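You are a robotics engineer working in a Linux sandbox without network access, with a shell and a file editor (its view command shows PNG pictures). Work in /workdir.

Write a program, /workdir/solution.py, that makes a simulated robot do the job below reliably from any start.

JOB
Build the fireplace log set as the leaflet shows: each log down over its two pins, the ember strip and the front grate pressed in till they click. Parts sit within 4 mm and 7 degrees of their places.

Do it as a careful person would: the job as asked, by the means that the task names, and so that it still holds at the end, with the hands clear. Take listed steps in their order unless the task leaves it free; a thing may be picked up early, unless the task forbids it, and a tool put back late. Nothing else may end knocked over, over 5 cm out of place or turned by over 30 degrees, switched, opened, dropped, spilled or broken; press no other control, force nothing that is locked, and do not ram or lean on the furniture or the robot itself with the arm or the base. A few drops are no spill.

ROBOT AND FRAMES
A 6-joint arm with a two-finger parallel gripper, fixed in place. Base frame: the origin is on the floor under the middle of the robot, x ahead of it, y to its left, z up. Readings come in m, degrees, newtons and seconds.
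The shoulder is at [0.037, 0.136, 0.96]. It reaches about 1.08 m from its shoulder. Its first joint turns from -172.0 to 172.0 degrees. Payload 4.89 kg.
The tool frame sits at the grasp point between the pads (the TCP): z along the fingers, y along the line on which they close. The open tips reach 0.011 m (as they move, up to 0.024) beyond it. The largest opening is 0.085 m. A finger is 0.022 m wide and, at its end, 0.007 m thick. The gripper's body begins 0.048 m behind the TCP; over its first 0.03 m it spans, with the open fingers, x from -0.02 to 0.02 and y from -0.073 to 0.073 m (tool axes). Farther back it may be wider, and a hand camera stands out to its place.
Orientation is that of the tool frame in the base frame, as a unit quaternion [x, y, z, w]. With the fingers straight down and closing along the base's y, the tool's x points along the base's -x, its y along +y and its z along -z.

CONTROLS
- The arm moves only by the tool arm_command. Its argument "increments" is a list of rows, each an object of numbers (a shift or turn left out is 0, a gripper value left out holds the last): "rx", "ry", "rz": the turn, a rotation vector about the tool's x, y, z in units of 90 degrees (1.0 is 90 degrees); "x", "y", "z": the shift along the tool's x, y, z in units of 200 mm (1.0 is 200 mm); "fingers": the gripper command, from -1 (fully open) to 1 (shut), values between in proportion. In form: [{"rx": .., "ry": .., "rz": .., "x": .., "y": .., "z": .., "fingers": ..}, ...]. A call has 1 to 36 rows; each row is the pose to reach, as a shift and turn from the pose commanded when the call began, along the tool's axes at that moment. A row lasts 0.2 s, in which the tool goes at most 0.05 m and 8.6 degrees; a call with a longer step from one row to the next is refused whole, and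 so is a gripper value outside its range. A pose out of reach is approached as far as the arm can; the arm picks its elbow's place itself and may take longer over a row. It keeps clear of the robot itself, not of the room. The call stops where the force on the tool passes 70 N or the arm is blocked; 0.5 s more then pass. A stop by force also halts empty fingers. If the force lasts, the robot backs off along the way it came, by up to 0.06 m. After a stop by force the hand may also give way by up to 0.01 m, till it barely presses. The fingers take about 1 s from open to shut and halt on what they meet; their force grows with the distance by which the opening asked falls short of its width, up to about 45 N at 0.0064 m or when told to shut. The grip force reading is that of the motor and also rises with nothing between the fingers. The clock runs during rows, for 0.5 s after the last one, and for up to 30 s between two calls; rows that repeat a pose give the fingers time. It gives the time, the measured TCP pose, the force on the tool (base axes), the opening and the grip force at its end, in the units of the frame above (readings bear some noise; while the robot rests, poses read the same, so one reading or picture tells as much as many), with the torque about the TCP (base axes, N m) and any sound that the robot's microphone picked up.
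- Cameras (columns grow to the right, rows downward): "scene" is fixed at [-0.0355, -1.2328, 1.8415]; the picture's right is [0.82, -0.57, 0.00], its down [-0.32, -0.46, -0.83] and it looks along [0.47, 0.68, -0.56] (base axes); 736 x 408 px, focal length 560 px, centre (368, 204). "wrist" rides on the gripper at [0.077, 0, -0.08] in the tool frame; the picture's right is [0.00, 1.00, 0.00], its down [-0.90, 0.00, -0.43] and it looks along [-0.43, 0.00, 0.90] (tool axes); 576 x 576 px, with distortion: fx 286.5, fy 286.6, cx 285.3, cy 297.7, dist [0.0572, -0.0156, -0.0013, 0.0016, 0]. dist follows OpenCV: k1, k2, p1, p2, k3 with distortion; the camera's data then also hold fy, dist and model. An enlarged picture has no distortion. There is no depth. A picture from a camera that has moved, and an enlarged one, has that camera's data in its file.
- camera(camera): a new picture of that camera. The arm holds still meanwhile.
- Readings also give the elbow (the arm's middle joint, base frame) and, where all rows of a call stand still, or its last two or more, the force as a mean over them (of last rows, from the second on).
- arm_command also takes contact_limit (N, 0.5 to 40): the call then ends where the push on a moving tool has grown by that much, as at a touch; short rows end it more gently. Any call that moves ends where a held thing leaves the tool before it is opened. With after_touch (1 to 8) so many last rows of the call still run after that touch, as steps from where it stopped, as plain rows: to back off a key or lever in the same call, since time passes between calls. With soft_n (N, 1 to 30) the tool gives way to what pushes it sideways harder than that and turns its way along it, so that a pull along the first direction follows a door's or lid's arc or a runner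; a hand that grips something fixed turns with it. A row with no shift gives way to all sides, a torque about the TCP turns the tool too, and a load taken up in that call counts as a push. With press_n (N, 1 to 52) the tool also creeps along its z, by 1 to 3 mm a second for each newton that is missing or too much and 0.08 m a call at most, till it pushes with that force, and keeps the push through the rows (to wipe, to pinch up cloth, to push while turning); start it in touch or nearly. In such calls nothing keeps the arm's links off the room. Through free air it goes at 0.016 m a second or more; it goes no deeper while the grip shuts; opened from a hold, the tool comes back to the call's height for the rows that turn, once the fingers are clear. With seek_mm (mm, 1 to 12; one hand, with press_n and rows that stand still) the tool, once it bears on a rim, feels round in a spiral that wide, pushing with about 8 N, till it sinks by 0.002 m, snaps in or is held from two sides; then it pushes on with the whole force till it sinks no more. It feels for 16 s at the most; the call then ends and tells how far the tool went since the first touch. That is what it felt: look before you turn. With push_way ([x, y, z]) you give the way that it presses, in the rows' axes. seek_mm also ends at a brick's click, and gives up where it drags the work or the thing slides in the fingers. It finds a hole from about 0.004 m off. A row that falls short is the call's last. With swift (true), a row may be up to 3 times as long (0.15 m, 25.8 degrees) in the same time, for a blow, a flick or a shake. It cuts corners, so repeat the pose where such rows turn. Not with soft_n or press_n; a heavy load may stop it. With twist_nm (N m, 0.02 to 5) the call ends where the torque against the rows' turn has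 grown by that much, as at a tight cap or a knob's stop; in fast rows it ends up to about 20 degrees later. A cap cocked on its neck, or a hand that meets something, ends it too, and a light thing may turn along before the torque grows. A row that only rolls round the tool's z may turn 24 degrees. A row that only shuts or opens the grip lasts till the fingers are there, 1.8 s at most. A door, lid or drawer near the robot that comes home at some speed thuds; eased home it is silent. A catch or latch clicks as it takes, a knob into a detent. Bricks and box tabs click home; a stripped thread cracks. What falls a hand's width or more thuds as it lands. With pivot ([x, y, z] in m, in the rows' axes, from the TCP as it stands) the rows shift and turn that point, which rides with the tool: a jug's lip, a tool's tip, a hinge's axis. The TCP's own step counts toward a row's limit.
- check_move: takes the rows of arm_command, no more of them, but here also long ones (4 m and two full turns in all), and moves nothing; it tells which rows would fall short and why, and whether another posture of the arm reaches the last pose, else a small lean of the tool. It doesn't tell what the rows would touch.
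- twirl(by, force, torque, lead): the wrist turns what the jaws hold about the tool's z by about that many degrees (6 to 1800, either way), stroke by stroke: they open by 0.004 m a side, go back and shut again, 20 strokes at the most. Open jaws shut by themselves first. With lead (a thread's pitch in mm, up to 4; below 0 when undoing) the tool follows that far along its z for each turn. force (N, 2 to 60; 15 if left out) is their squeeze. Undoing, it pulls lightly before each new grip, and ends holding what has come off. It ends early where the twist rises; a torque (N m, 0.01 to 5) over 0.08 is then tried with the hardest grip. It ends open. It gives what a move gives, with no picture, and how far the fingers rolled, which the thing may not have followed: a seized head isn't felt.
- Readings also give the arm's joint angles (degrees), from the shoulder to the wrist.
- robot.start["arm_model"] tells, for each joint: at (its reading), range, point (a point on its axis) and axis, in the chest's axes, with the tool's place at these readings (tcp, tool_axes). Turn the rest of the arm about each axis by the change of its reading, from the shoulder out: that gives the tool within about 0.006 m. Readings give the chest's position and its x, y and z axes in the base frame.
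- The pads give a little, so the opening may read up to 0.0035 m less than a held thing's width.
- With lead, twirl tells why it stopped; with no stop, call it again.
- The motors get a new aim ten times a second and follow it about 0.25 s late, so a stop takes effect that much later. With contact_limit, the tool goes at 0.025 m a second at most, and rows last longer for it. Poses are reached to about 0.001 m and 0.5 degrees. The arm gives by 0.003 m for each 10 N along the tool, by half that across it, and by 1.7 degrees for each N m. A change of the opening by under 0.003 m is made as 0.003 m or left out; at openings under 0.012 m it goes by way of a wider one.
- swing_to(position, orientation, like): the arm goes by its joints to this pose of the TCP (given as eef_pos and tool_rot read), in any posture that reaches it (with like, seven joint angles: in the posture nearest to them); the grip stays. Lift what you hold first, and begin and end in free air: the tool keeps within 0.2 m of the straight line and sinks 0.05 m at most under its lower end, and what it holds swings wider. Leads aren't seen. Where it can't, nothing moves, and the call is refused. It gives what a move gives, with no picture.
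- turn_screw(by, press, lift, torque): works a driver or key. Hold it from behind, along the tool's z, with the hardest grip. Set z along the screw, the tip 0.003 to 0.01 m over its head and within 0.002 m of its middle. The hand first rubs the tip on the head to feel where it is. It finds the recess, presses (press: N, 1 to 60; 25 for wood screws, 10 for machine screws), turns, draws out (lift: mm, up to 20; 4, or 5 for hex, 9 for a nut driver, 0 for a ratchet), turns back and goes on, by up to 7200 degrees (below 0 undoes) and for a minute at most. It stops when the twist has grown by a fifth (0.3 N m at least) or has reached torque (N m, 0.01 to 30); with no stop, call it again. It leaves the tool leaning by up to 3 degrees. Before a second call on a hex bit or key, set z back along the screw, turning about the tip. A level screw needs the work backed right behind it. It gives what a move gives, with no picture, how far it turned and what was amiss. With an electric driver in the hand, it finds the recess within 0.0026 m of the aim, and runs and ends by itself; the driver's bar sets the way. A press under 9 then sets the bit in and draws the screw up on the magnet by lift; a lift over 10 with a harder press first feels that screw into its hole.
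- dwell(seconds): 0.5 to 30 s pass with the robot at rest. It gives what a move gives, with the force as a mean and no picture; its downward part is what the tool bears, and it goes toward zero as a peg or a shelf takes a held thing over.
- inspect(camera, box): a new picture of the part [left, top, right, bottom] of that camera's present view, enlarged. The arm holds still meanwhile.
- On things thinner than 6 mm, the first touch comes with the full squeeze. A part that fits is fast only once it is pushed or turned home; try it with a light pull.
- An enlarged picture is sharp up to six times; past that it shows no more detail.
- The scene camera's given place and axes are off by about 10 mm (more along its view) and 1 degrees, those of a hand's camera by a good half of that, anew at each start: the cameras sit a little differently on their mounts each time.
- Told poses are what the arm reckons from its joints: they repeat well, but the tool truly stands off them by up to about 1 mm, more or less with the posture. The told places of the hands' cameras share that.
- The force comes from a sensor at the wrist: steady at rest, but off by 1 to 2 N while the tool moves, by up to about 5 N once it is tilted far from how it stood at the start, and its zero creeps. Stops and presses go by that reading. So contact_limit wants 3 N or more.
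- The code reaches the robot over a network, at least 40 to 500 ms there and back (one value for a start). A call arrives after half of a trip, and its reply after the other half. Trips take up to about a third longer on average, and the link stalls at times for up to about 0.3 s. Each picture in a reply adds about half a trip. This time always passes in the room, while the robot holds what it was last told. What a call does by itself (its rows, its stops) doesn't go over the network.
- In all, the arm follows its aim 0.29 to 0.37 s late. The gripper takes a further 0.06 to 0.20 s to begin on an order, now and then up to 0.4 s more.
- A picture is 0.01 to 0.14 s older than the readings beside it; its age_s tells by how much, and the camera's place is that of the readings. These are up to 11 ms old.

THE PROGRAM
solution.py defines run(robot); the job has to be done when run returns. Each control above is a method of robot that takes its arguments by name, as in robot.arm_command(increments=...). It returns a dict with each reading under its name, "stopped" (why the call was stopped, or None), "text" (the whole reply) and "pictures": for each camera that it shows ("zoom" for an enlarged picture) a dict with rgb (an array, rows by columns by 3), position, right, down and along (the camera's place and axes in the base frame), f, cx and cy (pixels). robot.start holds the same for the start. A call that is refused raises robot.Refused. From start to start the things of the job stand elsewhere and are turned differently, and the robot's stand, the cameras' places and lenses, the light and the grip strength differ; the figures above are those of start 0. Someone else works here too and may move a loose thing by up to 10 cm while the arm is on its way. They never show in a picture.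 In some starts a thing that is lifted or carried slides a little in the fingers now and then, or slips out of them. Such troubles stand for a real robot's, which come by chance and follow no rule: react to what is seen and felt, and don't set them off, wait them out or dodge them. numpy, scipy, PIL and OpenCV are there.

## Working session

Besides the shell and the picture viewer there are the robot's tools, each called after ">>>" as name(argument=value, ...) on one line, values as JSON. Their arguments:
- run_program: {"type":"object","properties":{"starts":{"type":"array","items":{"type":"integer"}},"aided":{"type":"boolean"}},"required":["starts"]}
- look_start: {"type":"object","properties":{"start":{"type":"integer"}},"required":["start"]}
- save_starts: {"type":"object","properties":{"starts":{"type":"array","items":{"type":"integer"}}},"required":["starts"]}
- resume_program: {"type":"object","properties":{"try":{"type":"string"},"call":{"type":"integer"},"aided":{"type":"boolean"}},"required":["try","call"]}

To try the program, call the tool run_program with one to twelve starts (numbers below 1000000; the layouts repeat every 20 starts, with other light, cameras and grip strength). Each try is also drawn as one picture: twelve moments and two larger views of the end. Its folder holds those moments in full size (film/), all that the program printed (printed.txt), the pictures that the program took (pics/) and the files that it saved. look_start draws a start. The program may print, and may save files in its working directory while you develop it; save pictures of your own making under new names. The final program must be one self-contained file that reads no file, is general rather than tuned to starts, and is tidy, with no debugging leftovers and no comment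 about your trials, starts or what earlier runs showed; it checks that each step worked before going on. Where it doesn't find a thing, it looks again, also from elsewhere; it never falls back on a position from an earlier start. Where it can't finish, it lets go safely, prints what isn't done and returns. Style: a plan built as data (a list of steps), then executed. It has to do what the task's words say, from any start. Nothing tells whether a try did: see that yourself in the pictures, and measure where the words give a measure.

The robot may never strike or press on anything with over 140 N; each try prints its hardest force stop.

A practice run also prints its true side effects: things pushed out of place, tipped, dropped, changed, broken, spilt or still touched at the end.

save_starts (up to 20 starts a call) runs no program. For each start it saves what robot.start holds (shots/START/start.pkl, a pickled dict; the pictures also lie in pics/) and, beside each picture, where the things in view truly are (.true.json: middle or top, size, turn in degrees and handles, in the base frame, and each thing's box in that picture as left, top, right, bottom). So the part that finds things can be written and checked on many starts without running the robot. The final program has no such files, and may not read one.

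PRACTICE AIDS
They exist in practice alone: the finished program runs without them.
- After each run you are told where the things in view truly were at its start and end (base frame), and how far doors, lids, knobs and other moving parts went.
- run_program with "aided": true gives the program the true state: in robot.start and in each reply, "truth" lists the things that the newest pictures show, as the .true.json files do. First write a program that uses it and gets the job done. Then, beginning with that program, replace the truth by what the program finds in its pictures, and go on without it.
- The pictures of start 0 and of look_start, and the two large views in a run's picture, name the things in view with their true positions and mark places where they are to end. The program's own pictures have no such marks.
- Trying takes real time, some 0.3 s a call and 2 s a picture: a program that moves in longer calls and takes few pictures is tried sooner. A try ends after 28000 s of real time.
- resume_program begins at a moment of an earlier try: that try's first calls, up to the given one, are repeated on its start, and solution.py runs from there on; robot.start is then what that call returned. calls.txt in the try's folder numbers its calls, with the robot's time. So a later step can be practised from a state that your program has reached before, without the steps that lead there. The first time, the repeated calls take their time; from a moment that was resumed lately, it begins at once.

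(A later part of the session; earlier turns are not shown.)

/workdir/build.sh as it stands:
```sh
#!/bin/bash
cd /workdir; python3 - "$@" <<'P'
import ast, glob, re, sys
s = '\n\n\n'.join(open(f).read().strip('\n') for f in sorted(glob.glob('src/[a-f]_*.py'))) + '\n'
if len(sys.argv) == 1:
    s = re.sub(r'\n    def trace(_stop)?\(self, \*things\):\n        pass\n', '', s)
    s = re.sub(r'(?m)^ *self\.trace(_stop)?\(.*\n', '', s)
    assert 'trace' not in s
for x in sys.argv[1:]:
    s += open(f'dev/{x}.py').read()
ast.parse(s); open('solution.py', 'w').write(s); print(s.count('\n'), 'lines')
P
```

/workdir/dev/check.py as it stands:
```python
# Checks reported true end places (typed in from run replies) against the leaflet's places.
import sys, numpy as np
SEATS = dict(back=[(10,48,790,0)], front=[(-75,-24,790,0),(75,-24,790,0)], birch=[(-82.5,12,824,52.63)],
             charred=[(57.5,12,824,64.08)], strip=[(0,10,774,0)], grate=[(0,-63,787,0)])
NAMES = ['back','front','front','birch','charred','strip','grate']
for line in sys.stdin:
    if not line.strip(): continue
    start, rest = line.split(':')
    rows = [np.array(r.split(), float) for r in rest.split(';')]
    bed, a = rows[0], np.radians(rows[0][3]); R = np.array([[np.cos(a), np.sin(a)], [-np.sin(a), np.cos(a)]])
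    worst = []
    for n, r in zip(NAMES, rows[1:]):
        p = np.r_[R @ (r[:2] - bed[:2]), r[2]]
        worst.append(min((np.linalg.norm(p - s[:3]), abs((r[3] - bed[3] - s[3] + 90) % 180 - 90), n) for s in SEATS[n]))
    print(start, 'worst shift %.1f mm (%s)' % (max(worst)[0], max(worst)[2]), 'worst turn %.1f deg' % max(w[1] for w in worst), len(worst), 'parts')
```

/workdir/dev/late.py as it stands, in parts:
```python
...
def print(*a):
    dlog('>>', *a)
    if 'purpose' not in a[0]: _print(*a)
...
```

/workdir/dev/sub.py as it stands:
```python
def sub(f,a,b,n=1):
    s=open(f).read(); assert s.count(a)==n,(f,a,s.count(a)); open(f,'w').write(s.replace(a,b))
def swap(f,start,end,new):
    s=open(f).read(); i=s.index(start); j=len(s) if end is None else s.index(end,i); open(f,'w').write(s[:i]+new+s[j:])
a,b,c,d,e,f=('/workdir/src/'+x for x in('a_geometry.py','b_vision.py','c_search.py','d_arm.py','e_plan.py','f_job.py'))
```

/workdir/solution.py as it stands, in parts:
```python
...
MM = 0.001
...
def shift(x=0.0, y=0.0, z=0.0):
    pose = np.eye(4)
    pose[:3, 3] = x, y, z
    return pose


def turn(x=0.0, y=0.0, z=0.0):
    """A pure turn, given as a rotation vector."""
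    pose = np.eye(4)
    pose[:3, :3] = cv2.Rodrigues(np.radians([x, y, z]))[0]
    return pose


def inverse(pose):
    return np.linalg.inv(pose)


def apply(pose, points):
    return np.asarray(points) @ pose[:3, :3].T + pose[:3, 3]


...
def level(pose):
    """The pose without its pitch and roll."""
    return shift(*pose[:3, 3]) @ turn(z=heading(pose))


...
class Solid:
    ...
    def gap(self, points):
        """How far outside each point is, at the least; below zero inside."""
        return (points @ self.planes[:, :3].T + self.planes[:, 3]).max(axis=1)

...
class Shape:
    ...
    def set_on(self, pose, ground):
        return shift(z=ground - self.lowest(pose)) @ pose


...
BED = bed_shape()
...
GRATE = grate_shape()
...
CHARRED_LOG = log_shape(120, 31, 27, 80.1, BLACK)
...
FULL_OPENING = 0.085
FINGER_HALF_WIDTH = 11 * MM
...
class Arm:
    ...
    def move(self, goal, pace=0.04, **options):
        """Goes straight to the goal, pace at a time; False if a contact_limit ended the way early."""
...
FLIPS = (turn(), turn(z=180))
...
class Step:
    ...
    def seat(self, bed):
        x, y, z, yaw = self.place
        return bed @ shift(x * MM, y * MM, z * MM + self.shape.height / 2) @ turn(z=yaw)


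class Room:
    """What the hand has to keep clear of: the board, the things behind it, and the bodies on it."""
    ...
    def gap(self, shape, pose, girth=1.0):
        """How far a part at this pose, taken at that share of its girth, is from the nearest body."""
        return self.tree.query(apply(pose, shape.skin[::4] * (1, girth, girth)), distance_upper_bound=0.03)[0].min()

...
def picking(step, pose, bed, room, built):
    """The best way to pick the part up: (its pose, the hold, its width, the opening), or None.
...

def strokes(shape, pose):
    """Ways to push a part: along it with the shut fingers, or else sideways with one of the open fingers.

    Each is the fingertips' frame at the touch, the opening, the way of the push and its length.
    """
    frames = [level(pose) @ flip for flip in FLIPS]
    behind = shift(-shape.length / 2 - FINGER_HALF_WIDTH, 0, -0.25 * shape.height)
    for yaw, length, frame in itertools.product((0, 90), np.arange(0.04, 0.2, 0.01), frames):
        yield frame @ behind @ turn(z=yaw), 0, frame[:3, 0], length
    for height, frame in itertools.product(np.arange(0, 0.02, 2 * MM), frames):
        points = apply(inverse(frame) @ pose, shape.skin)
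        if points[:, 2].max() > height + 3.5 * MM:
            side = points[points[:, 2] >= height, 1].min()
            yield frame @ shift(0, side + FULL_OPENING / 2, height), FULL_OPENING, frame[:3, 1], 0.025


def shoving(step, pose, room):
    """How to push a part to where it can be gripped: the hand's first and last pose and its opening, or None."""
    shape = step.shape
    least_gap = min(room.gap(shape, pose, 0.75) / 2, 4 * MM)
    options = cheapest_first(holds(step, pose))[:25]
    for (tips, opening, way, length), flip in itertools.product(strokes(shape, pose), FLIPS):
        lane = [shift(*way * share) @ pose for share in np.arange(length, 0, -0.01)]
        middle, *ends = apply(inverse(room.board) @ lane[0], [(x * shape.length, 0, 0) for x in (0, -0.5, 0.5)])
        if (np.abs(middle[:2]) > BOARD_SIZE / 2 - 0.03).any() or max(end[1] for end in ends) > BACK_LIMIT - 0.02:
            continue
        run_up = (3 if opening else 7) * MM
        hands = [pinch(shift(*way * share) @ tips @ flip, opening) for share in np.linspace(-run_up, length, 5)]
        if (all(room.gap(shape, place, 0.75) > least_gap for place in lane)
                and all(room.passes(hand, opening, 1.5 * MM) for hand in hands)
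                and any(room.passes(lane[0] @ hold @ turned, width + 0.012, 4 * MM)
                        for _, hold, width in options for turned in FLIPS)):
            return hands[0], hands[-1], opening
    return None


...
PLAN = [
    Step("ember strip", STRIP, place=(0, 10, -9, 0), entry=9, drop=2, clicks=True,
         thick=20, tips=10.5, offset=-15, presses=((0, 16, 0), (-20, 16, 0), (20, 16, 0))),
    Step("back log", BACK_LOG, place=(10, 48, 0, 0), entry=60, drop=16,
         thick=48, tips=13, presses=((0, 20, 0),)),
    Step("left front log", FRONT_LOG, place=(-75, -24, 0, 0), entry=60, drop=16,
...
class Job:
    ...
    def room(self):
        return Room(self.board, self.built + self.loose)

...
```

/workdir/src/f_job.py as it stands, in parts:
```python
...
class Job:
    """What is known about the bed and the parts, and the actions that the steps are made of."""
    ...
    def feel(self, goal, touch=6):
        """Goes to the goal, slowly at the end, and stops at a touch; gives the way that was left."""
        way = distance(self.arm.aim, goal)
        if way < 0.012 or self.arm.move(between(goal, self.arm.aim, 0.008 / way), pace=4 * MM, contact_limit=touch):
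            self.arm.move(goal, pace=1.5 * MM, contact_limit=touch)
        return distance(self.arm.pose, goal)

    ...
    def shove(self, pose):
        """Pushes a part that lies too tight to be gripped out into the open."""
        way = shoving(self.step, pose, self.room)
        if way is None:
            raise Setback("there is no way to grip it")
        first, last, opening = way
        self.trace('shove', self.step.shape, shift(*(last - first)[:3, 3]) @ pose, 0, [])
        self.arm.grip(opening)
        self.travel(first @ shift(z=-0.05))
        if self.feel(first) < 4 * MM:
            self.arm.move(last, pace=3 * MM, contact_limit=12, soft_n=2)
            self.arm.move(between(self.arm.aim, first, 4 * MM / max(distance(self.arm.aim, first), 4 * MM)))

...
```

View /workdir/runs/042_start403/film.png

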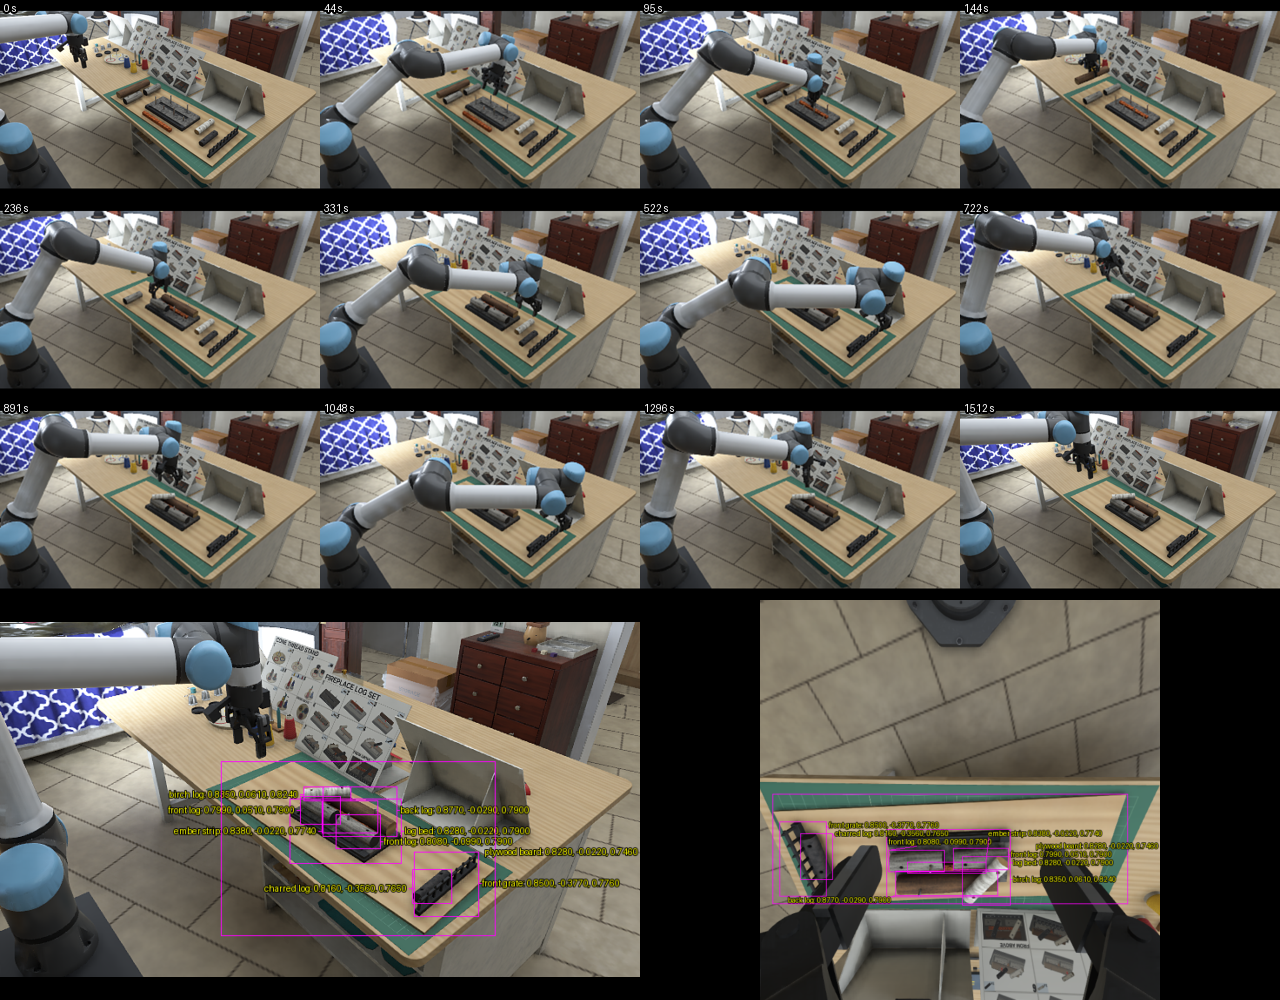

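```bash
cd /workdir && md5sum solution.py && cp solution.py dev/clean_042.py && python3 dev/check.py <<'E'
400: 833 -56 790 -88; 882 -64 790 -88; 806 18 790 -86; 812 -133 790 92; 841 26 824 -35; 848 -114 824 156; 843 -56 774 -88; 770 -59 787 -88
401: 827 -108 790 -90; 874 -118 790 -91; 802 -183 790 -91; 803 -33 790 -89; 839 -26 824 -38; 837 -166 824 154; 837 -108 774 -90; 764 -107 787 -90
402: 774 -52 790 -88; 823 -61 790 -88; 753 -128 790 -88; 748 22 790 -87; 783 30 824 -35; 788 -109 824 -24; 784 -52 774 -88; 711 -55 787 -88
404: 814 -212 790 -91; 862 -223 790 -91; 790 -286 790 -90; 791 -137 790 91; 827 -130 824 -38; 825 -270 824 -26; 824 -212 774 -91; 751 -211 787 89
405: 830 0 790 -89; 878 -9 790 -89; 806 -76 790 91; 805 74 790 -88; 841 82 824 -36; 843 -59 824 -25; 840 0 774 -89; 767 -1 787 -89
406: 817 -162 790 -92; 865 -173 790 -92; 795 -87 790 -91; 789 -236 790 -92; 832 -80 824 -39; 827 -220 824 -28; 827 -163 774 -92; 754 -160 787 -92
407: 734 -177 790 -87; 783 -184 790 -87; 714 -253 790 -87; 706 -103 790 -86; 741 -94 824 -35; 749 -234 824 -23; 744 -176 774 -87; 671 -180 787 -87
408: 807 -171 790 -89; 856 -179 790 -89; 783 -245 790 91; 783 -95 790 -88; 818 -88 824 -37; 820 -228 824 -25; 817 -171 774 -89; 744 -171 787 -89
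409: 751 -63 790 -91; 799 -73 790 89; 725 -137 790 -92; 729 13 790 -90; 765 20 824 -39; 762 -121 824 -28; 761 -63 774 -91; 688 -61 787 -91
E
cd dev; cat > t25.py <<'P'
from lib import *
bed=shift(.828,-.022,.77)@turn(z=-86); board=bed@shift(z=-.02)
built=[(BED,bed)]+[(s.shape,s.seat(bed)) for s in PLAN[:5]]
grate=GRATE.set_on(shift(.85,-.377,0)@turn(z=4),.75); room=Room(board,built+[(GRATE,grate)]); step=PLAN[5]
for r in (0,47,-47,90,133,-133):
    pose=CHARRED_LOG.set_on(shift(.816,-.356,0)@turn(z=4)@turn(x=r),.75)
    print(r,'gap %.1f'%(room.gap(step.shape,pose,.75)/MM),'pick',picking(step,pose,bed,room,Room(board,built)) is not None,'shove',shoving(step,pose,room) is not None)
P
python3 t25.py; ls ../runs/042_start403/pics | tail -12 | tr '\n' ' '
```

```text
af398e59a89c0472d8a34909ef55fa3a  solution.py
400 worst shift 1.4 mm (birch) worst turn 2.0 deg 7 parts
401 worst shift 2.1 mm (charred) worst turn 1.0 deg 7 parts
402 worst shift 1.0 mm (back) worst turn 1.0 deg 7 parts
404 worst shift 1.4 mm (front) worst turn 2.0 deg 7 parts
405 worst shift 1.7 mm (charred) worst turn 1.0 deg 7 parts
406 worst shift 1.4 mm (front) worst turn 1.0 deg 7 parts
407 worst shift 0.7 mm (back) worst turn 1.0 deg 7 parts
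408 worst shift 1.9 mm (front) worst turn 1.0 deg 7 parts
409 worst shift 0.9 mm (birch) worst turn 1.1 deg 7 parts
0 gap 4.3 pick False shove False
47 gap 4.3 pick False shove False
-47 gap 4.4 pick False shove False
90 gap 5.4 pick False shove False
133 gap 4.3 pick False shove False
-133 gap 4.4 pick False shove False
875_zoom.json 875_zoom.png 878_zoom.json 878_zoom.png 880_zoom.json 880_zoom.png 882_zoom.json 882_zoom.png 884_zoom.json 884_zoom.png 886_zoom.json 886_zoom.png 
```

```bash
cd /workdir/dev && sed -n '/    def shove/,/    def pick/p' ../src/f_job.py && python3 - <<'P'
from sub import *
swap(e, 'def strokes(shape, pose):', 'def shoving(', '''def strokes(shape, pose):
    """Ways to push a part: along with the shut fingers, sideways with an open one, or else by dragging its top.

    Each is the fingertips' frame at the touch, the opening, the way of the push, its length and its run-up.
    """
    frames = [level(pose) @ flip for flip in FLIPS]
    behind = shift(-shape.length / 2 - FINGER_HALF_WIDTH, 0, -0.25 * shape.height)
    for yaw, length, frame in itertools.product((0, 90), np.arange(0.04, 0.2, 0.01), frames):
        yield frame @ behind @ turn(z=yaw), 0, frame[:3, 0], length, 7 * MM
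    for height, frame in itertools.product(np.arange(0, 0.02, 2 * MM), frames):
        points = apply(inverse(frame) @ pose, shape.skin)
        if points[:, 2].max() > height + 3.5 * MM:
            side = points[points[:, 2] >= height, 1].min()
            yield frame @ shift(0, side + FULL_OPENING / 2, height), FULL_OPENING, frame[:3, 1], 0.025, 3 * MM
    for aside, length, frame in itertools.product((0, 4 * MM), (0.025, 0.04), frames):
        points = apply(inverse(frame) @ pose, shape.skin)
        top = points[np.abs(points[:, 0]) < FINGER_HALF_WIDTH, 2].max()
        yield frame @ shift(0, aside, top), 0, frame[:3, 1], length, 0


''')
sub(e, '''    """How to push a part to where it can be gripped: the hand's first and last pose and its opening, or None."""
''', '''    """How to push a part to where it can be gripped, or None.

    Gives the hand's first and last pose, its opening, and whether it drags the part by its top.
    """
''')
sub(e, 'for (tips, opening, way, length), flip in', 'for (tips, opening, way, length, run_up), flip in')
sub(e, '''        run_up = (3 if opening else 7) * MM
''', '')
sub(e, 'return hands[0], hands[-1], opening', 'return hands[0], hands[-1], opening, not run_up')
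sub(f, 'first, last, opening = way', 'first, last, opening, drags = way')
sub(f, '''        if self.feel(first) < 4 * MM:
''', '''        if drags:
            self.feel(first @ shift(z=3 * MM), touch=4)
            self.arm.move(shift(*(last - first)[:3, 3]) @ self.arm.aim, pace=2 * MM, press_n=5)
        elif self.feel(first) < 4 * MM:
''')
P
python3 t25.py; cat > resume.py <<'P'

# practice only: carries on from a state in which the first five parts are in
_job_init, _build, _spy_init = Job.__init__, Job.build, Spy.__init__
def spy_init(s, r): _spy_init(s, r); s.start = dict(r.start, pictures=r.camera(camera='wrist')['pictures'])
def job_init(job, robot): _job_init(job, robot); job.done = list(PLAN[:5])
Spy.__init__, Job.__init__ = spy_init, job_init
Job.build = lambda job, step: step in job.done or _build(job, step)
TRIES = 8
P
cd ..; ./build.sh && awk 'length>120' solution.py; ./build.sh overlay resume; sed -n 300,303p runs/042_start403/calls.txt
```

```text
    def shove(self, pose):
        """Pushes a part that lies too tight to be gripped out into the open."""
        way = shoving(self.step, pose, self.room)
        if way is None:
            raise Setback("there is no way to grip it")
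        first, last, opening = way
        self.trace('shove', self.step.shape, shift(*(last - first)[:3, 3]) @ pose, 0, [])
        self.arm.grip(opening)
        self.travel(first @ shift(z=-0.05))
        if self.feel(first) < 4 * MM:
            self.arm.move(last, pace=3 * MM, contact_limit=12, soft_n=2)
            self.arm.move(between(self.arm.aim, first, 4 * MM / max(distance(self.arm.aim, first), 4 * MM)))

    def pick(self, pose):
0 gap 4.3 pick False shove True
47 gap 4.3 pick False shove True
-47 gap 4.4 pick False shove True
90 gap 5.4 pick False shove True
133 gap 4.3 pick False shove True
-133 gap 4.4 pick False shove True
1635 lines
1723 lines
300 554.2 s inspect
301 556.2 s arm_command
302 556.3 s inspect
303 557.6 s arm_command
```

>>> resume_program(try="runs/042_start403", call=300, aided=true)

```text
start 403: the program ran to its end; ended at 937 s after 191 calls; force stops 0; side effects: none; picture: runs/043_start403/film.png
truly, at the start (base frame, m): log bed middle [0.828, -0.022, 0.79], turned -86.0 degrees; back log middle [0.806, 0.327, 0.77], turned 4.0 degrees; front log middle [0.736, 0.238, 0.77], turned 4.0 degrees; front log middle [0.892, 0.237, 0.77], turned 4.0 degrees; birch log middle [0.871, -0.235, 0.764], turned 4.0 degrees; charred log middle [0.816, -0.309, 0.764], turned 4.0 degrees; ember strip middle [0.706, -0.03, 0.763], turned -86.0 degrees; front grate middle [0.85, -0.377, 0.776], turned 4.0 degrees
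truly, at the end (base frame, m): log bed middle [0.828, -0.022, 0.79], turned -86.0 degrees; back log middle [0.877, -0.029, 0.79], turned -86.0 degrees; front log middle [0.808, -0.099, 0.79], turned -86.0 degrees; front log middle [0.799, 0.051, 0.79], turned -86.0 degrees; birch log middle [0.835, 0.061, 0.824], turned -34.0 degrees; charred log middle [0.815, -0.343, 0.765], turned 4.0 degrees; ember strip middle [0.838, -0.022, 0.774], turned -86.0 degrees; front grate middle [0.85, -0.378, 0.776], turned 4.0 degrees; plywood board middle [0.828, -0.022, 0.746], turned -86.0 degrees
Not done: charred log, front grate
```

```bash
cd /workdir; ls runs/043_start403; cat runs/043_start403/printed.txt | tail -30; wc runs/043_start403/dev.txt; cut -c1-220 runs/043_start403/dev.txt | head -150
```

```text
015_found.pkl
020_survey.pkl
026_survey.pkl
032_examine.pkl
047_survey.pkl
053_examine.pkl
068_survey.pkl
074_examine.pkl
089_survey.pkl
095_examine.pkl
110_survey.pkl
116_examine.pkl
131_survey.pkl
137_examine.pkl
152_survey.pkl
158_examine.pkl
173_survey.pkl
179_examine.pkl
calls.txt
dev.txt
film
film.png
pics
printed.txt
solution.py
Not done: charred log, front grate
  45  634 3189 runs/043_start403/dev.txt
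15 581s found log bed 0.70 [ 0. -0.  0.] h0.0 p0.0 r-0.0  | err [ 0.2 -1.1  1.3] -0.6 tilt 0
20 590s bed log bed 0.50 [ 0.1  0.4 -0. ] h0.0 p-0.0 r0.0 
20 survey front g 355,1 r-0
26 601s bed log bed 0.44 [-0.1  0.5 -0. ] h0.2 p0.0 r-0.0 
26 survey front g 355,1 r0 ; charred 334,-32 r-0
32 610s examine charred log 1.85 [332.3 -32.   -5.7] h90.0 p-0.1 r162.8  | err [-0.  -0.7  0.5] -0.6 tilt 162
32 610s shove charred log 0.00 [307.3 -32.   -5.8] h90.0 p-0.1 r162.8 
37   feel 4.3 F [0.8 0.3 0.8] tool [332.5 -32.1  34.1] h90.2 p-0.1 r0.1 w 0.0
47 646s bed log bed 0.49 [-0.3  0.5 -0. ] h0.0 p0.0 r0.0 
47 survey front g 356,1 r-0 ; charred 324,-34 r0
53 654s examine charred log 1.82 [332.6 -31.9  -7.6] h90.4 p-0.4 r-179.2  | err [ 0.1 -0.  -0.4] -0.2 tilt 180
53 654s shove charred log 0.00 [307.6 -32.1  -7.6] h90.4 p-0.4 r-179.2 
58   feel 4.1 F [1.1 0.6 0.5] tool [332.4 -31.9  30.9] h90.4 p-0.1 r-0.4 w 0.0
68 690s bed log bed 0.50 [-0.   0.1  0. ] h-0.0 p-0.0 r0.0 
68 survey charred 332,-32 r6 ; front g 356,1 r-0
74 699s examine charred log 1.87 [331.6 -32.   -6.8] h90.4 p0.0 r179.8  | err [-0.1 -1.   0.4] -0.2 tilt 180
74 699s shove charred log 0.00 [306.6 -32.2  -6.8] h90.4 p0.0 r179.8 
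79   feel 3.6 F [ 1.1 -0.4  0.5] tool [331.8 -32.7  31. ] h90.4 p-0.1 r0.1 w 0.0
89 732s bed log bed 0.50 [ 0.2  0.1 -0. ] h-0.0 p-0.0 r0.0 
89 survey charred 332,-32 r8 ; front g 357,1 r-0
95 741s examine charred log 1.87 [331.7 -32.   -6.8] h90.3 p0.0 r179.6  | err [-0.1 -1.1  0.5] -0.3 tilt 180
95 741s shove charred log 0.00 [306.7 -32.2  -6.8] h90.3 p0.0 r179.6 
100   feel 3.4 F [ 1.9 -0.1  0.4] tool [331.9 -32.1  31. ] h90.5 p0.0 r0.2 w 0.0
110 775s bed log bed 0.50 [ 0.   0.4 -0. ] h-0.0 p-0.0 r0.0 
110 survey charred 332,-32 r7 ; front g 357,1 r-0
116 783s examine charred log 1.85 [331.8 -31.9  -7.1] h90.4 p0.0 r179.4  | err [ 0.  -1.2  0.1] -0.2 tilt 180
116 783s shove charred log 0.00 [306.8 -32.1  -7.1] h90.4 p0.0 r179.4 
121   feel 3.8 F [0.9 0.1 0.6] tool [331.8 -32.2  31. ] h90.5 p-0.1 r-0.1 w 0.0
131 817s bed log bed 0.49 [ 0.3  0.3 -0. ] h-0.0 p-0.0 r0.0 
131 survey charred 332,-32 r7 ; front g 357,1 r-0
137 825s examine charred log 1.86 [331.9 -32.   -6.7] h90.3 p0.0 r179.3  | err [-0.1 -0.3  0.5] -0.3 tilt 180
137 825s shove charred log 0.00 [306.9 -32.2  -6.7] h90.3 p0.0 r179.3 
142   feel 3.3 F [ 1.6 -0.4  0.2] tool [332.  -32.1  31. ] h90.2 p-0.1 r-0.0 w 0.0
152 859s bed log bed 0.51 [ 0.2  0.2 -0. ] h-0.1 p-0.0 r0.0 
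152 survey charred 332,-32 r8 ; front g 357,1 r-0
158 868s examine charred log 1.87 [331.9 -32.1  -6.7] h90.4 p0.0 r179.2  | err [-0.1 -0.3  0.5] -0.2 tilt 180
158 868s shove charred log 0.00 [306.9 -32.3  -6.7] h90.4 p0.0 r179.2 
163   feel 3.6 F [0.7 0.5 0.8] tool [331.7 -31.8  31.2] h90.4 p0.0 r0.1 w 0.0
173 901s bed log bed 0.48 [ 0.   0.4 -0. ] h0.0 p0.0 r-0.0 
173 survey charred 332,-32 r5 ; front g 357,1 r-0
179 910s examine charred log 1.85 [332.  -32.   -6.8] h90.4 p0.0 r179.2  | err [-0.1 -0.3  0.4] -0.2 tilt 180
179 910s shove charred log 0.00 [307.  -32.2  -6.8] h90.4 p0.0 r179.2 
184   feel 3.6 F [ 0.8  0.4 -0.1] tool [332.  -31.9  31.2] h90.4 p0.1 r-0.1 w 0.0
>> Not done: charred log, front grate
cpu 57
```

```bash
cd /workdir; wc -l src/*.py; cat build.sh; cat dev/resume.py; diff <(cat src_ctx7/[a-f]_*.py) <(cat src/[a-f]_*.py)
```

```text
  253 src/a_geometry.py
  227 src/b_vision.py
  284 src/c_search.py
  122 src/d_arm.py
  282 src/e_plan.py
  477 src/f_job.py
 1645 total
#!/bin/bash
cd /workdir; python3 - "$@" <<'P'
import ast, glob, re, sys
s = '\n\n\n'.join(open(f).read().strip('\n') for f in sorted(glob.glob('src/[a-f]_*.py'))) + '\n'
if len(sys.argv) == 1:
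    s = re.sub(r'\n    def trace(_stop)?\(self, \*things\):\n        pass\n', '', s)
    s = re.sub(r'(?m)^ *self\.trace(_stop)?\(.*\n', '', s)
    assert 'trace' not in s
for x in sys.argv[1:]:
    s += open(f'dev/{x}.py').read()
ast.parse(s); open('solution.py', 'w').write(s); print(s.count('\n'), 'lines')
P

# practice only: carries on from a state in which the first five parts are in
_job_init, _build, _spy_init = Job.__init__, Job.build, Spy.__init__
def spy_init(s, r): _spy_init(s, r); s.start = dict(r.start, pictures=r.camera(camera='wrist')['pictures'])
def job_init(job, robot): _job_init(job, robot); job.done = list(PLAN[:5])
Spy.__init__, Job.__init__ = spy_init, job_init
Job.build = lambda job, step: step in job.done or _build(job, step)
TRIES = 8
1130c1130
<     """Ways to push a part: along it with the shut fingers, or else sideways with one of the open fingers.
---
>     """Ways to push a part: along with the shut fingers, sideways with an open one, or else by dragging its top.
1132c1132
<     Each is the fingertips' frame at the touch, the opening, the way of the push and its length.
---
>     Each is the fingertips' frame at the touch, the opening, the way of the push, its length and its run-up.
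1137c1137
<         yield frame @ behind @ turn(z=yaw), 0, frame[:3, 0], length
---
>         yield frame @ behind @ turn(z=yaw), 0, frame[:3, 0], length, 7 * MM
1142c1142,1146
<             yield frame @ shift(0, side + FULL_OPENING / 2, height), FULL_OPENING, frame[:3, 1], 0.025
---
>             yield frame @ shift(0, side + FULL_OPENING / 2, height), FULL_OPENING, frame[:3, 1], 0.025, 3 * MM
>     for aside, length, frame in itertools.product((0, 4 * MM), (0.025, 0.04), frames):
>         points = apply(inverse(frame) @ pose, shape.skin)
>         top = points[np.abs(points[:, 0]) < FINGER_HALF_WIDTH, 2].max()
>         yield frame @ shift(0, aside, top), 0, frame[:3, 1], length, 0
1146c1150,1153
<     """How to push a part to where it can be gripped: the hand's first and last pose and its opening, or None."""
---
>     """How to push a part to where it can be gripped, or None.
> 
>     Gives the hand's first and last pose, its opening, and whether it drags the part by its top.
>     """
1150c1157
<     for (tips, opening, way, length), flip in itertools.product(strokes(shape, pose), FLIPS):
---
>     for (tips, opening, way, length, run_up), flip in itertools.product(strokes(shape, pose), FLIPS):
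1155d1161
<         run_up = (3 if opening else 7) * MM
1161c1167
<             return hands[0], hands[-1], opening
---
>             return hands[0], hands[-1], opening, not run_up
1412c1418
<         first, last, opening = way
---
>         first, last, opening, drags = way
1416c1422,1425
<         if self.feel(first) < 4 * MM:
---
>         if drags:
>             self.feel(first @ shift(z=3 * MM), touch=4)
>             self.arm.move(shift(*(last - first)[:3, 3]) @ self.arm.aim, pace=2 * MM, press_n=5)
>         elif self.feel(first) < 4 * MM:
```

```bash
cd /workdir; cat src/e_plan.py
```

```text
# ---------------------------------------------------------------- planning holds and ways

FLIPS = (turn(), turn(z=180))
CLEAR_HEIGHT = 0.1
BACK_LIMIT = 0.185
# The room beside the part and the margin to other things with which the open fingers may come down (mm).
CLEARANCES = [(11, 5), (8, 4.5), (5.5, 3.5), (3.5, 2.5)]
# Pinches for a strip that has rolled over: least and most roll, cost, the hand's roll, y, z, width, tips (mm).
STRIP_PINCHES = [(70, 115, 0, 68, 4.8, 3, 28, -3.5), (70, 115, 12, 90, 0, 3, 26, -2),
                 (115, 160, 0, 135, 0, 0, 28, -4), (160, 180, 0, 180, 0, 0, 20, 1)]


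@dataclass(frozen=True)
class Step:
    """One part to build in; lengths in mm.

    place is x and y on the bed, the height of its underside and its yaw. entry is how far above
    that it meets its pins or slot, and drop how far it may be left to sink by itself. It is gripped
    where it is thick, offset from its middle, with the fingertips tips above its underside. Before
    it goes in, it is looked at this far aside, toward the front. A snug one goes in corner first.
    presses are the spots on its top (x, z and the fingers' yaw) at which it can be pressed home; one
    that clicks has to be. landings are the ways (y, z and roll, from its seat) in which a part that
    hardly shows against the bed comes to rest if it slips over its slot.
    """
    name: str
    shape: Shape
    place: tuple
    entry: float
    drop: float
    thick: float
    tips: float
    presses: tuple
    clicks: bool = False
    snug: bool = False
    offset: float = 0
    aside: float = 0
    landings: tuple = ()

    def seat(self, bed):
        x, y, z, yaw = self.place
        return bed @ shift(x * MM, y * MM, z * MM + self.shape.height / 2) @ turn(z=yaw)


class Room:
    """What the hand has to keep clear of: the board, the things behind it, and the bodies on it."""

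    def __init__(self, board, bodies):
        self.board = board
        self.points = np.concatenate([np.full((1, 3), 9.0), *(apply(pose, shape.skin) for shape, pose in bodies)])
        self.tree = cKDTree(self.points)

    def admits(self, tool, opening, margin):
        corners = apply(inverse(self.board) @ tool, hand_corners(opening))
        joints = apply(inverse(self.board), wrist_joints(tool)[1:])
        if corners[:, 2].min() < min(margin, 0.5 * MM) or joints[:, 2].min() < 0.085:
            return False
        if any(((points[:, 1] + radius > BACK_LIMIT) & (points[:, 2] - radius < 0.27)).any()
               for points, radius in ((corners, 0), (joints, 0.055))):
            return False
        lowest = self.board[2, 3] + corners[:, 2].min()
        points = apply(inverse(tool), self.points[self.points[:, 2] > lowest - 0.5 * MM])
        points = points[(np.abs(points[:, 0] - 0.02) < 0.09) & (np.abs(points[:, 1]) < 0.085) & (points[:, 2] < 0.03)]
        return not len(points) or all(solid.gap(points).min() > margin for solid in hand_solids(round(opening / MM))[1])

    def passes(self, tool, opening, margin):
        """Whether the hand can come to this pose along its fingers, and rise from it."""
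        return (all(reachable(pose) for pose in (tool, shift(z=CLEAR_HEIGHT) @ tool, tool @ shift(z=-0.05)))
                and all(self.admits(tool @ shift(z=-back), opening, margin) for back in (0, 0.012, 0.025, 0.045)))

    def gap(self, shape, pose, girth=1.0):
        """How far a part at this pose, taken at that share of its girth, is from the nearest body."""
        return self.tree.query(apply(pose, shape.skin[::4] * (1, girth, girth)), distance_upper_bound=0.03)[0].min()

    def has_place(self, shape, pose, margin):
        """Whether the part can lie there: on the board, with this margin to the other bodies."""
        beyond = np.abs(apply(inverse(self.board) @ pose, shape.corners)[:, :2]) - BOARD_SIZE / 2
        return beyond.max() < -6 * MM and self.gap(shape, pose) > margin


def viewpoint(eye, points, board, yaw=None):
    """The tool pose that puts the camera as near to eye as it can go, facing the points."""
    eye, target, room = np.array(eye, float), (points.min(axis=0) + points.max(axis=0)) / 2, Room(board, [])
    yaw = np.degrees(np.arctan2(target[1], target[0])) / 2 if yaw is None else yaw
    for _ in range(40):
        ahead, left, up = apply(turn(z=-yaw), target - eye)
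        sideways, outward = np.degrees([np.arctan2(left, np.hypot(ahead, up)), np.arctan2(ahead, -up)])
        facing = turn(z=yaw) @ turn(x=0.6 * sideways) @ turn(y=13.5 - outward) @ DOWN
        tool = shift(*eye) @ facing @ inverse(CAMERA_PLACE)
        too_low = board[2, 3] + CLEAR_HEIGHT - apply(tool, hand_corners(FULL_OPENING))[:, 2].min()
        if too_low < 0 and reachable(tool, 0.025) and room.admits(tool, FULL_OPENING, 0.02):
            break
        eye += (0, 0, too_low + 2 * MM) if too_low > 0 else (-0.015 * eye[0], -0.015 * eye[1], 0.002)
    return tool


def close_viewpoints(shape, pose, board, slants, count):
    """Tool poses for looking at a part from the first few of these slants that can be told apart."""
    frame, tools = level(pose) @ FLIPS[int(pose[0, 0] - pose[1, 0] < 0)], {}
    for slant in slants:
        eye = apply(frame @ turn(x=slant), (0, 0, 0.2 + 0.4 * shape.length))
        tool = viewpoint(eye, apply(pose, shape.corners), board)
        _, y, z = (inverse(frame) @ tool @ CAMERA_PLACE)[:3, 3]
        reached = np.degrees(np.arctan2(-y, z))
        if len(tools) < count and all(abs(reached - other) > 13 for other in tools):
            tools[reached] = tool
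    return [tools[slant] for slant in sorted(tools)]


def cheapest_first(options):
    """Sorts (cost, ...) options."""
    return sorted(options, key=lambda option: option[0])


def pinch(tips, width):
    """The tool pose whose fingertips, closed to this width, stand at the frame tips and point down its z."""
    return tips @ DOWN @ shift(z=-tip_reach(width))


def holds(step, pose):
    """Ways to grip the part as it lies, as (cost, tool pose in the part's frame, width)."""
    shape, tilt = step.shape, roll(pose)
    if shape is GRATE and abs(tilt) > 45:
        yield from post_holds(tilt)
        return
    if shape is STRIP and abs(tilt) > 70:
        side = np.sign(tilt)
        pinches = [(cost, shift(0, side * y * MM, z * MM) @ turn(x=-side * angle), width * MM, tips * MM, (0,))
                   for least, most, cost, angle, y, z, width, tips in STRIP_PINCHES if least < abs(tilt) <= most]
    elif shape is STRIP and abs(tilt) > 20:
        pinches = [(0, turn(x=-tilt), 28 * MM, -2.5 * MM, (0, 2))]
    elif len(shape.holes) and abs(tilt) > 12:
        across = np.ptp(apply(turn(x=tilt), shape.corners)[:, 1])
        pinches = [(0, turn(x=-tilt), across, (-1.5 if abs(tilt) > 157 else -4.5) * MM, (0, 4, 8))]
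    else:
        rises = (0, 4) if shape is STRIP else (0, 4, 8, 11)
        pinches = [(0, shift(step.offset * MM), step.thick * MM, step.tips * MM - shape.height / 2, rises)]
    alongs = np.arange(-1, 3) * POST_PITCH * MM if shape is GRATE else np.linspace(-0.36, 0.36, 13) * shape.length
    for cost, frame, width, tips, rises in pinches:
        for along, lean, rise in itertools.product(alongs, (0, -10, -20, -30, 10, 20, 30), rises):
            low = tips + rise * MM + FINGER_HALF_WIDTH * abs(np.sin(np.radians(lean)))
            if lean == 0 or len(rises) > 1:
                yield (cost + abs(along) / 0.015 + abs(lean + pitch(pose)) / 5 + rise / 2 + 4 * max(rise - 4, 0),
                       pinch(frame @ shift(along, 0, low) @ turn(y=lean), width), width)


def post_holds(tilt):
    """Ways to grip a post of the lying grate, with a corner of each finger in the windows beside it.

    A hand that leans toward the finials can stand the grate up; the other way it can only carry it.
    """
    side = np.sign(tilt)
    for post, lean, flip in itertools.product((0, -1, 1), (50, -40), FLIPS):
        corner = shift(post * POST_PITCH * MM, -side * 3.2 * MM, 20.3 * MM) @ turn(x=-side * 98)
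        tips = corner @ turn(z=-side * 90) @ turn(y=lean) @ shift(x=-np.sign(lean) * FINGER_HALF_WIDTH) @ flip
        yield 2 * abs(post) + (lean < 0) * 20, pinch(tips, 6 * MM), 6 * MM


def approach_opening(tool, width, room):
    """The widest useful opening with which the hand gets to this pose; None if there is none.

    The windows of a lying grate take one opening only, and behind a leaning grate there is little room.
    """
    lying, leaning = width < 0.01 and tool[2, 2] > -0.82, width < 0.01 and abs(tool[2, 1]) > 0.2
    clearances = [(7, 2)] if lying else [*CLEARANCES, (3.5, 0.5)] if leaning else CLEARANCES
    openings = ((width + 2 * spare * MM, margin * MM) for spare, margin in clearances)
    return next((opening for opening, margin in openings if room.passes(tool, opening, margin)), None)


def seating(step, bed, hold, width, room):
    """How a part held like this goes in: (cost, its seat, how far above that it is let go), or None."""
    options = []
    for flip in FLIPS:
        seat = step.seat(bed) @ flip
        yaw, lean = split(seat @ hold)
        drop = next((drop for drop in np.arange(0, step.drop + 0.1, 2) * MM
                     if room.passes(shift(z=drop) @ seat @ hold, width + RELEASE, 0.5 * MM)), None)
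        if drop is not None and np.linalg.norm(lean) < 35:
            options.append((abs(yaw + 15) / 100 + drop / 0.004, seat, drop))
    return cheapest_first(options)[0] if options else None


def tipped(shape, stance, angle):
    """Where a part that stands on one edge comes to lie when it tips over that edge to this roll."""
    pivot = shape.corners[np.argmin(apply(turn(x=roll(stance)), shape.corners)[:, 2])]
    return shape.set_on(shift(y=apply(stance, pivot)[1] - apply(turn(x=angle), pivot)[1]) @ turn(x=angle), 0)


def easy_holds(step, pose):
    """The best way or two to grip the part as it lies, as (tool pose in the part's frame, width)."""
    options = list(holds(step, pose))
    least = min(cost for cost, _, _ in options)
    return [(hold, width) for cost, hold, width in options if cost < least + 0.1]


def laying(step, pose, hold, width, room):
    """Where to set down a part held like this, as upright as can be and easy to grip again, or None."""
    shape, side, bare = step.shape, np.sign(roll(pose)) or 1, Room(room.board, [])
    spots = [room.board @ shift(x, y) @ turn(z=yaw) for x in np.arange(-0.36, 0.361, 0.02)
             for y in np.arange(-0.14, 0.13, 0.01) for yaw in range(0, 360, 45)]
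    spots.sort(key=lambda spot: distance(spot, pose) + abs(wrap(heading(spot) - heading(pose))) / 2000
               + 0.5 * np.linalg.norm(spot[:2, 3]))
    for (resting, angles), slope in itertools.product(shape.tips.items(), (0, 0.5, 1)):
        for angle in angles:
            stance = shape.set_on(turn(y=slope * pitch(pose)) @ turn(x=side * angle), 0)
            trial = room.board @ shift(y=-0.1) @ stance @ hold
            if np.linalg.norm(split(trial)[1]) > 58 or not bare.admits(trial, width + RELEASE, 0.5 * MM):
                continue
            rest = tipped(shape, stance, side * resting)
            mishap = tipped(shape, stance, side * 90) if angle > resting + 12 else rest
            regrips = easy_holds(step, rest)
            for spot in spots:
                tool, lying = spot @ stance @ hold, spot @ rest
                if (reachable(tool, 0.02) and room.has_place(shape, lying, 0.018)
                        and room.has_place(shape, spot @ mishap, 0.016) and room.passes(tool, width + RELEASE, 4 * MM)
                        and any(reachable(lying @ again, 0.03) and room.passes(lying @ again, size + 0.014, 4 * MM)
                                for again, size in regrips)):
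                    return spot @ stance
    return None


def picking(step, pose, bed, room, built):
    """The best way to pick the part up: (its pose, the hold, its width, the opening), or None.

    built is the room without the loose parts. A hold with which it can go straight in comes first.
    """
    options = cheapest_first((cost + abs(split(pose @ flip @ hold)[0] + 15) / 100, pose @ flip, hold, width)
                             for flip in FLIPS for cost, hold, width in holds(step, pose @ flip))
    direct, others = [], []
    for cost, lying, hold, width in options:
        if direct and cost > min(option[0] for option in direct):
            break
        opening = approach_opening(lying @ hold, width, room)
        if opening:
            way = seating(step, bed, hold, width, built)
            cost += (0.022 + width - opening) / 0.006 + (way[0] if way else 0)
            (direct if way else others).append((cost, lying, hold, width, opening))
    if direct:
        return cheapest_first(direct)[0][1:]
    return next((option[1:] for option in cheapest_first(others)[:6]
                 if laying(step, *option[1:4], room) is not None), None)


def strokes(shape, pose):
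    """Ways to push a part: along with the shut fingers, sideways with an open one, or else by dragging its top.

    Each is the fingertips' frame at the touch, the opening, the way of the push, its length and its run-up.
    """
    frames = [level(pose) @ flip for flip in FLIPS]
    behind = shift(-shape.length / 2 - FINGER_HALF_WIDTH, 0, -0.25 * shape.height)
    for yaw, length, frame in itertools.product((0, 90), np.arange(0.04, 0.2, 0.01), frames):
        yield frame @ behind @ turn(z=yaw), 0, frame[:3, 0], length, 7 * MM
    for height, frame in itertools.product(np.arange(0, 0.02, 2 * MM), frames):
        points = apply(inverse(frame) @ pose, shape.skin)
        if points[:, 2].max() > height + 3.5 * MM:
            side = points[points[:, 2] >= height, 1].min()
            yield frame @ shift(0, side + FULL_OPENING / 2, height), FULL_OPENING, frame[:3, 1], 0.025, 3 * MM
    for aside, length, frame in itertools.product((0, 4 * MM), (0.025, 0.04), frames):
        points = apply(inverse(frame) @ pose, shape.skin)
        top = points[np.abs(points[:, 0]) < FINGER_HALF_WIDTH, 2].max()
        yield frame @ shift(0, aside, top), 0, frame[:3, 1], length, 0


def shoving(step, pose, room):
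    """How to push a part to where it can be gripped, or None.

    Gives the hand's first and last pose, its opening, and whether it drags the part by its top.
    """
    shape = step.shape
    least_gap = min(room.gap(shape, pose, 0.75) / 2, 4 * MM)
    options = cheapest_first(holds(step, pose))[:25]
    for (tips, opening, way, length, run_up), flip in itertools.product(strokes(shape, pose), FLIPS):
        lane = [shift(*way * share) @ pose for share in np.arange(length, 0, -0.01)]
        middle, *ends = apply(inverse(room.board) @ lane[0], [(x * shape.length, 0, 0) for x in (0, -0.5, 0.5)])
        if (np.abs(middle[:2]) > BOARD_SIZE / 2 - 0.03).any() or max(end[1] for end in ends) > BACK_LIMIT - 0.02:
            continue
        hands = [pinch(shift(*way * share) @ tips @ flip, opening) for share in np.linspace(-run_up, length, 5)]
        if (all(room.gap(shape, place, 0.75) > least_gap for place in lane)
                and all(room.passes(hand, opening, 1.5 * MM) for hand in hands)
                and any(room.passes(lane[0] @ hold @ turned, width + 0.012, 4 * MM)
                        for _, hold, width in options for turned in FLIPS)):
            return hands[0], hands[-1], opening, not run_up
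    return None
```

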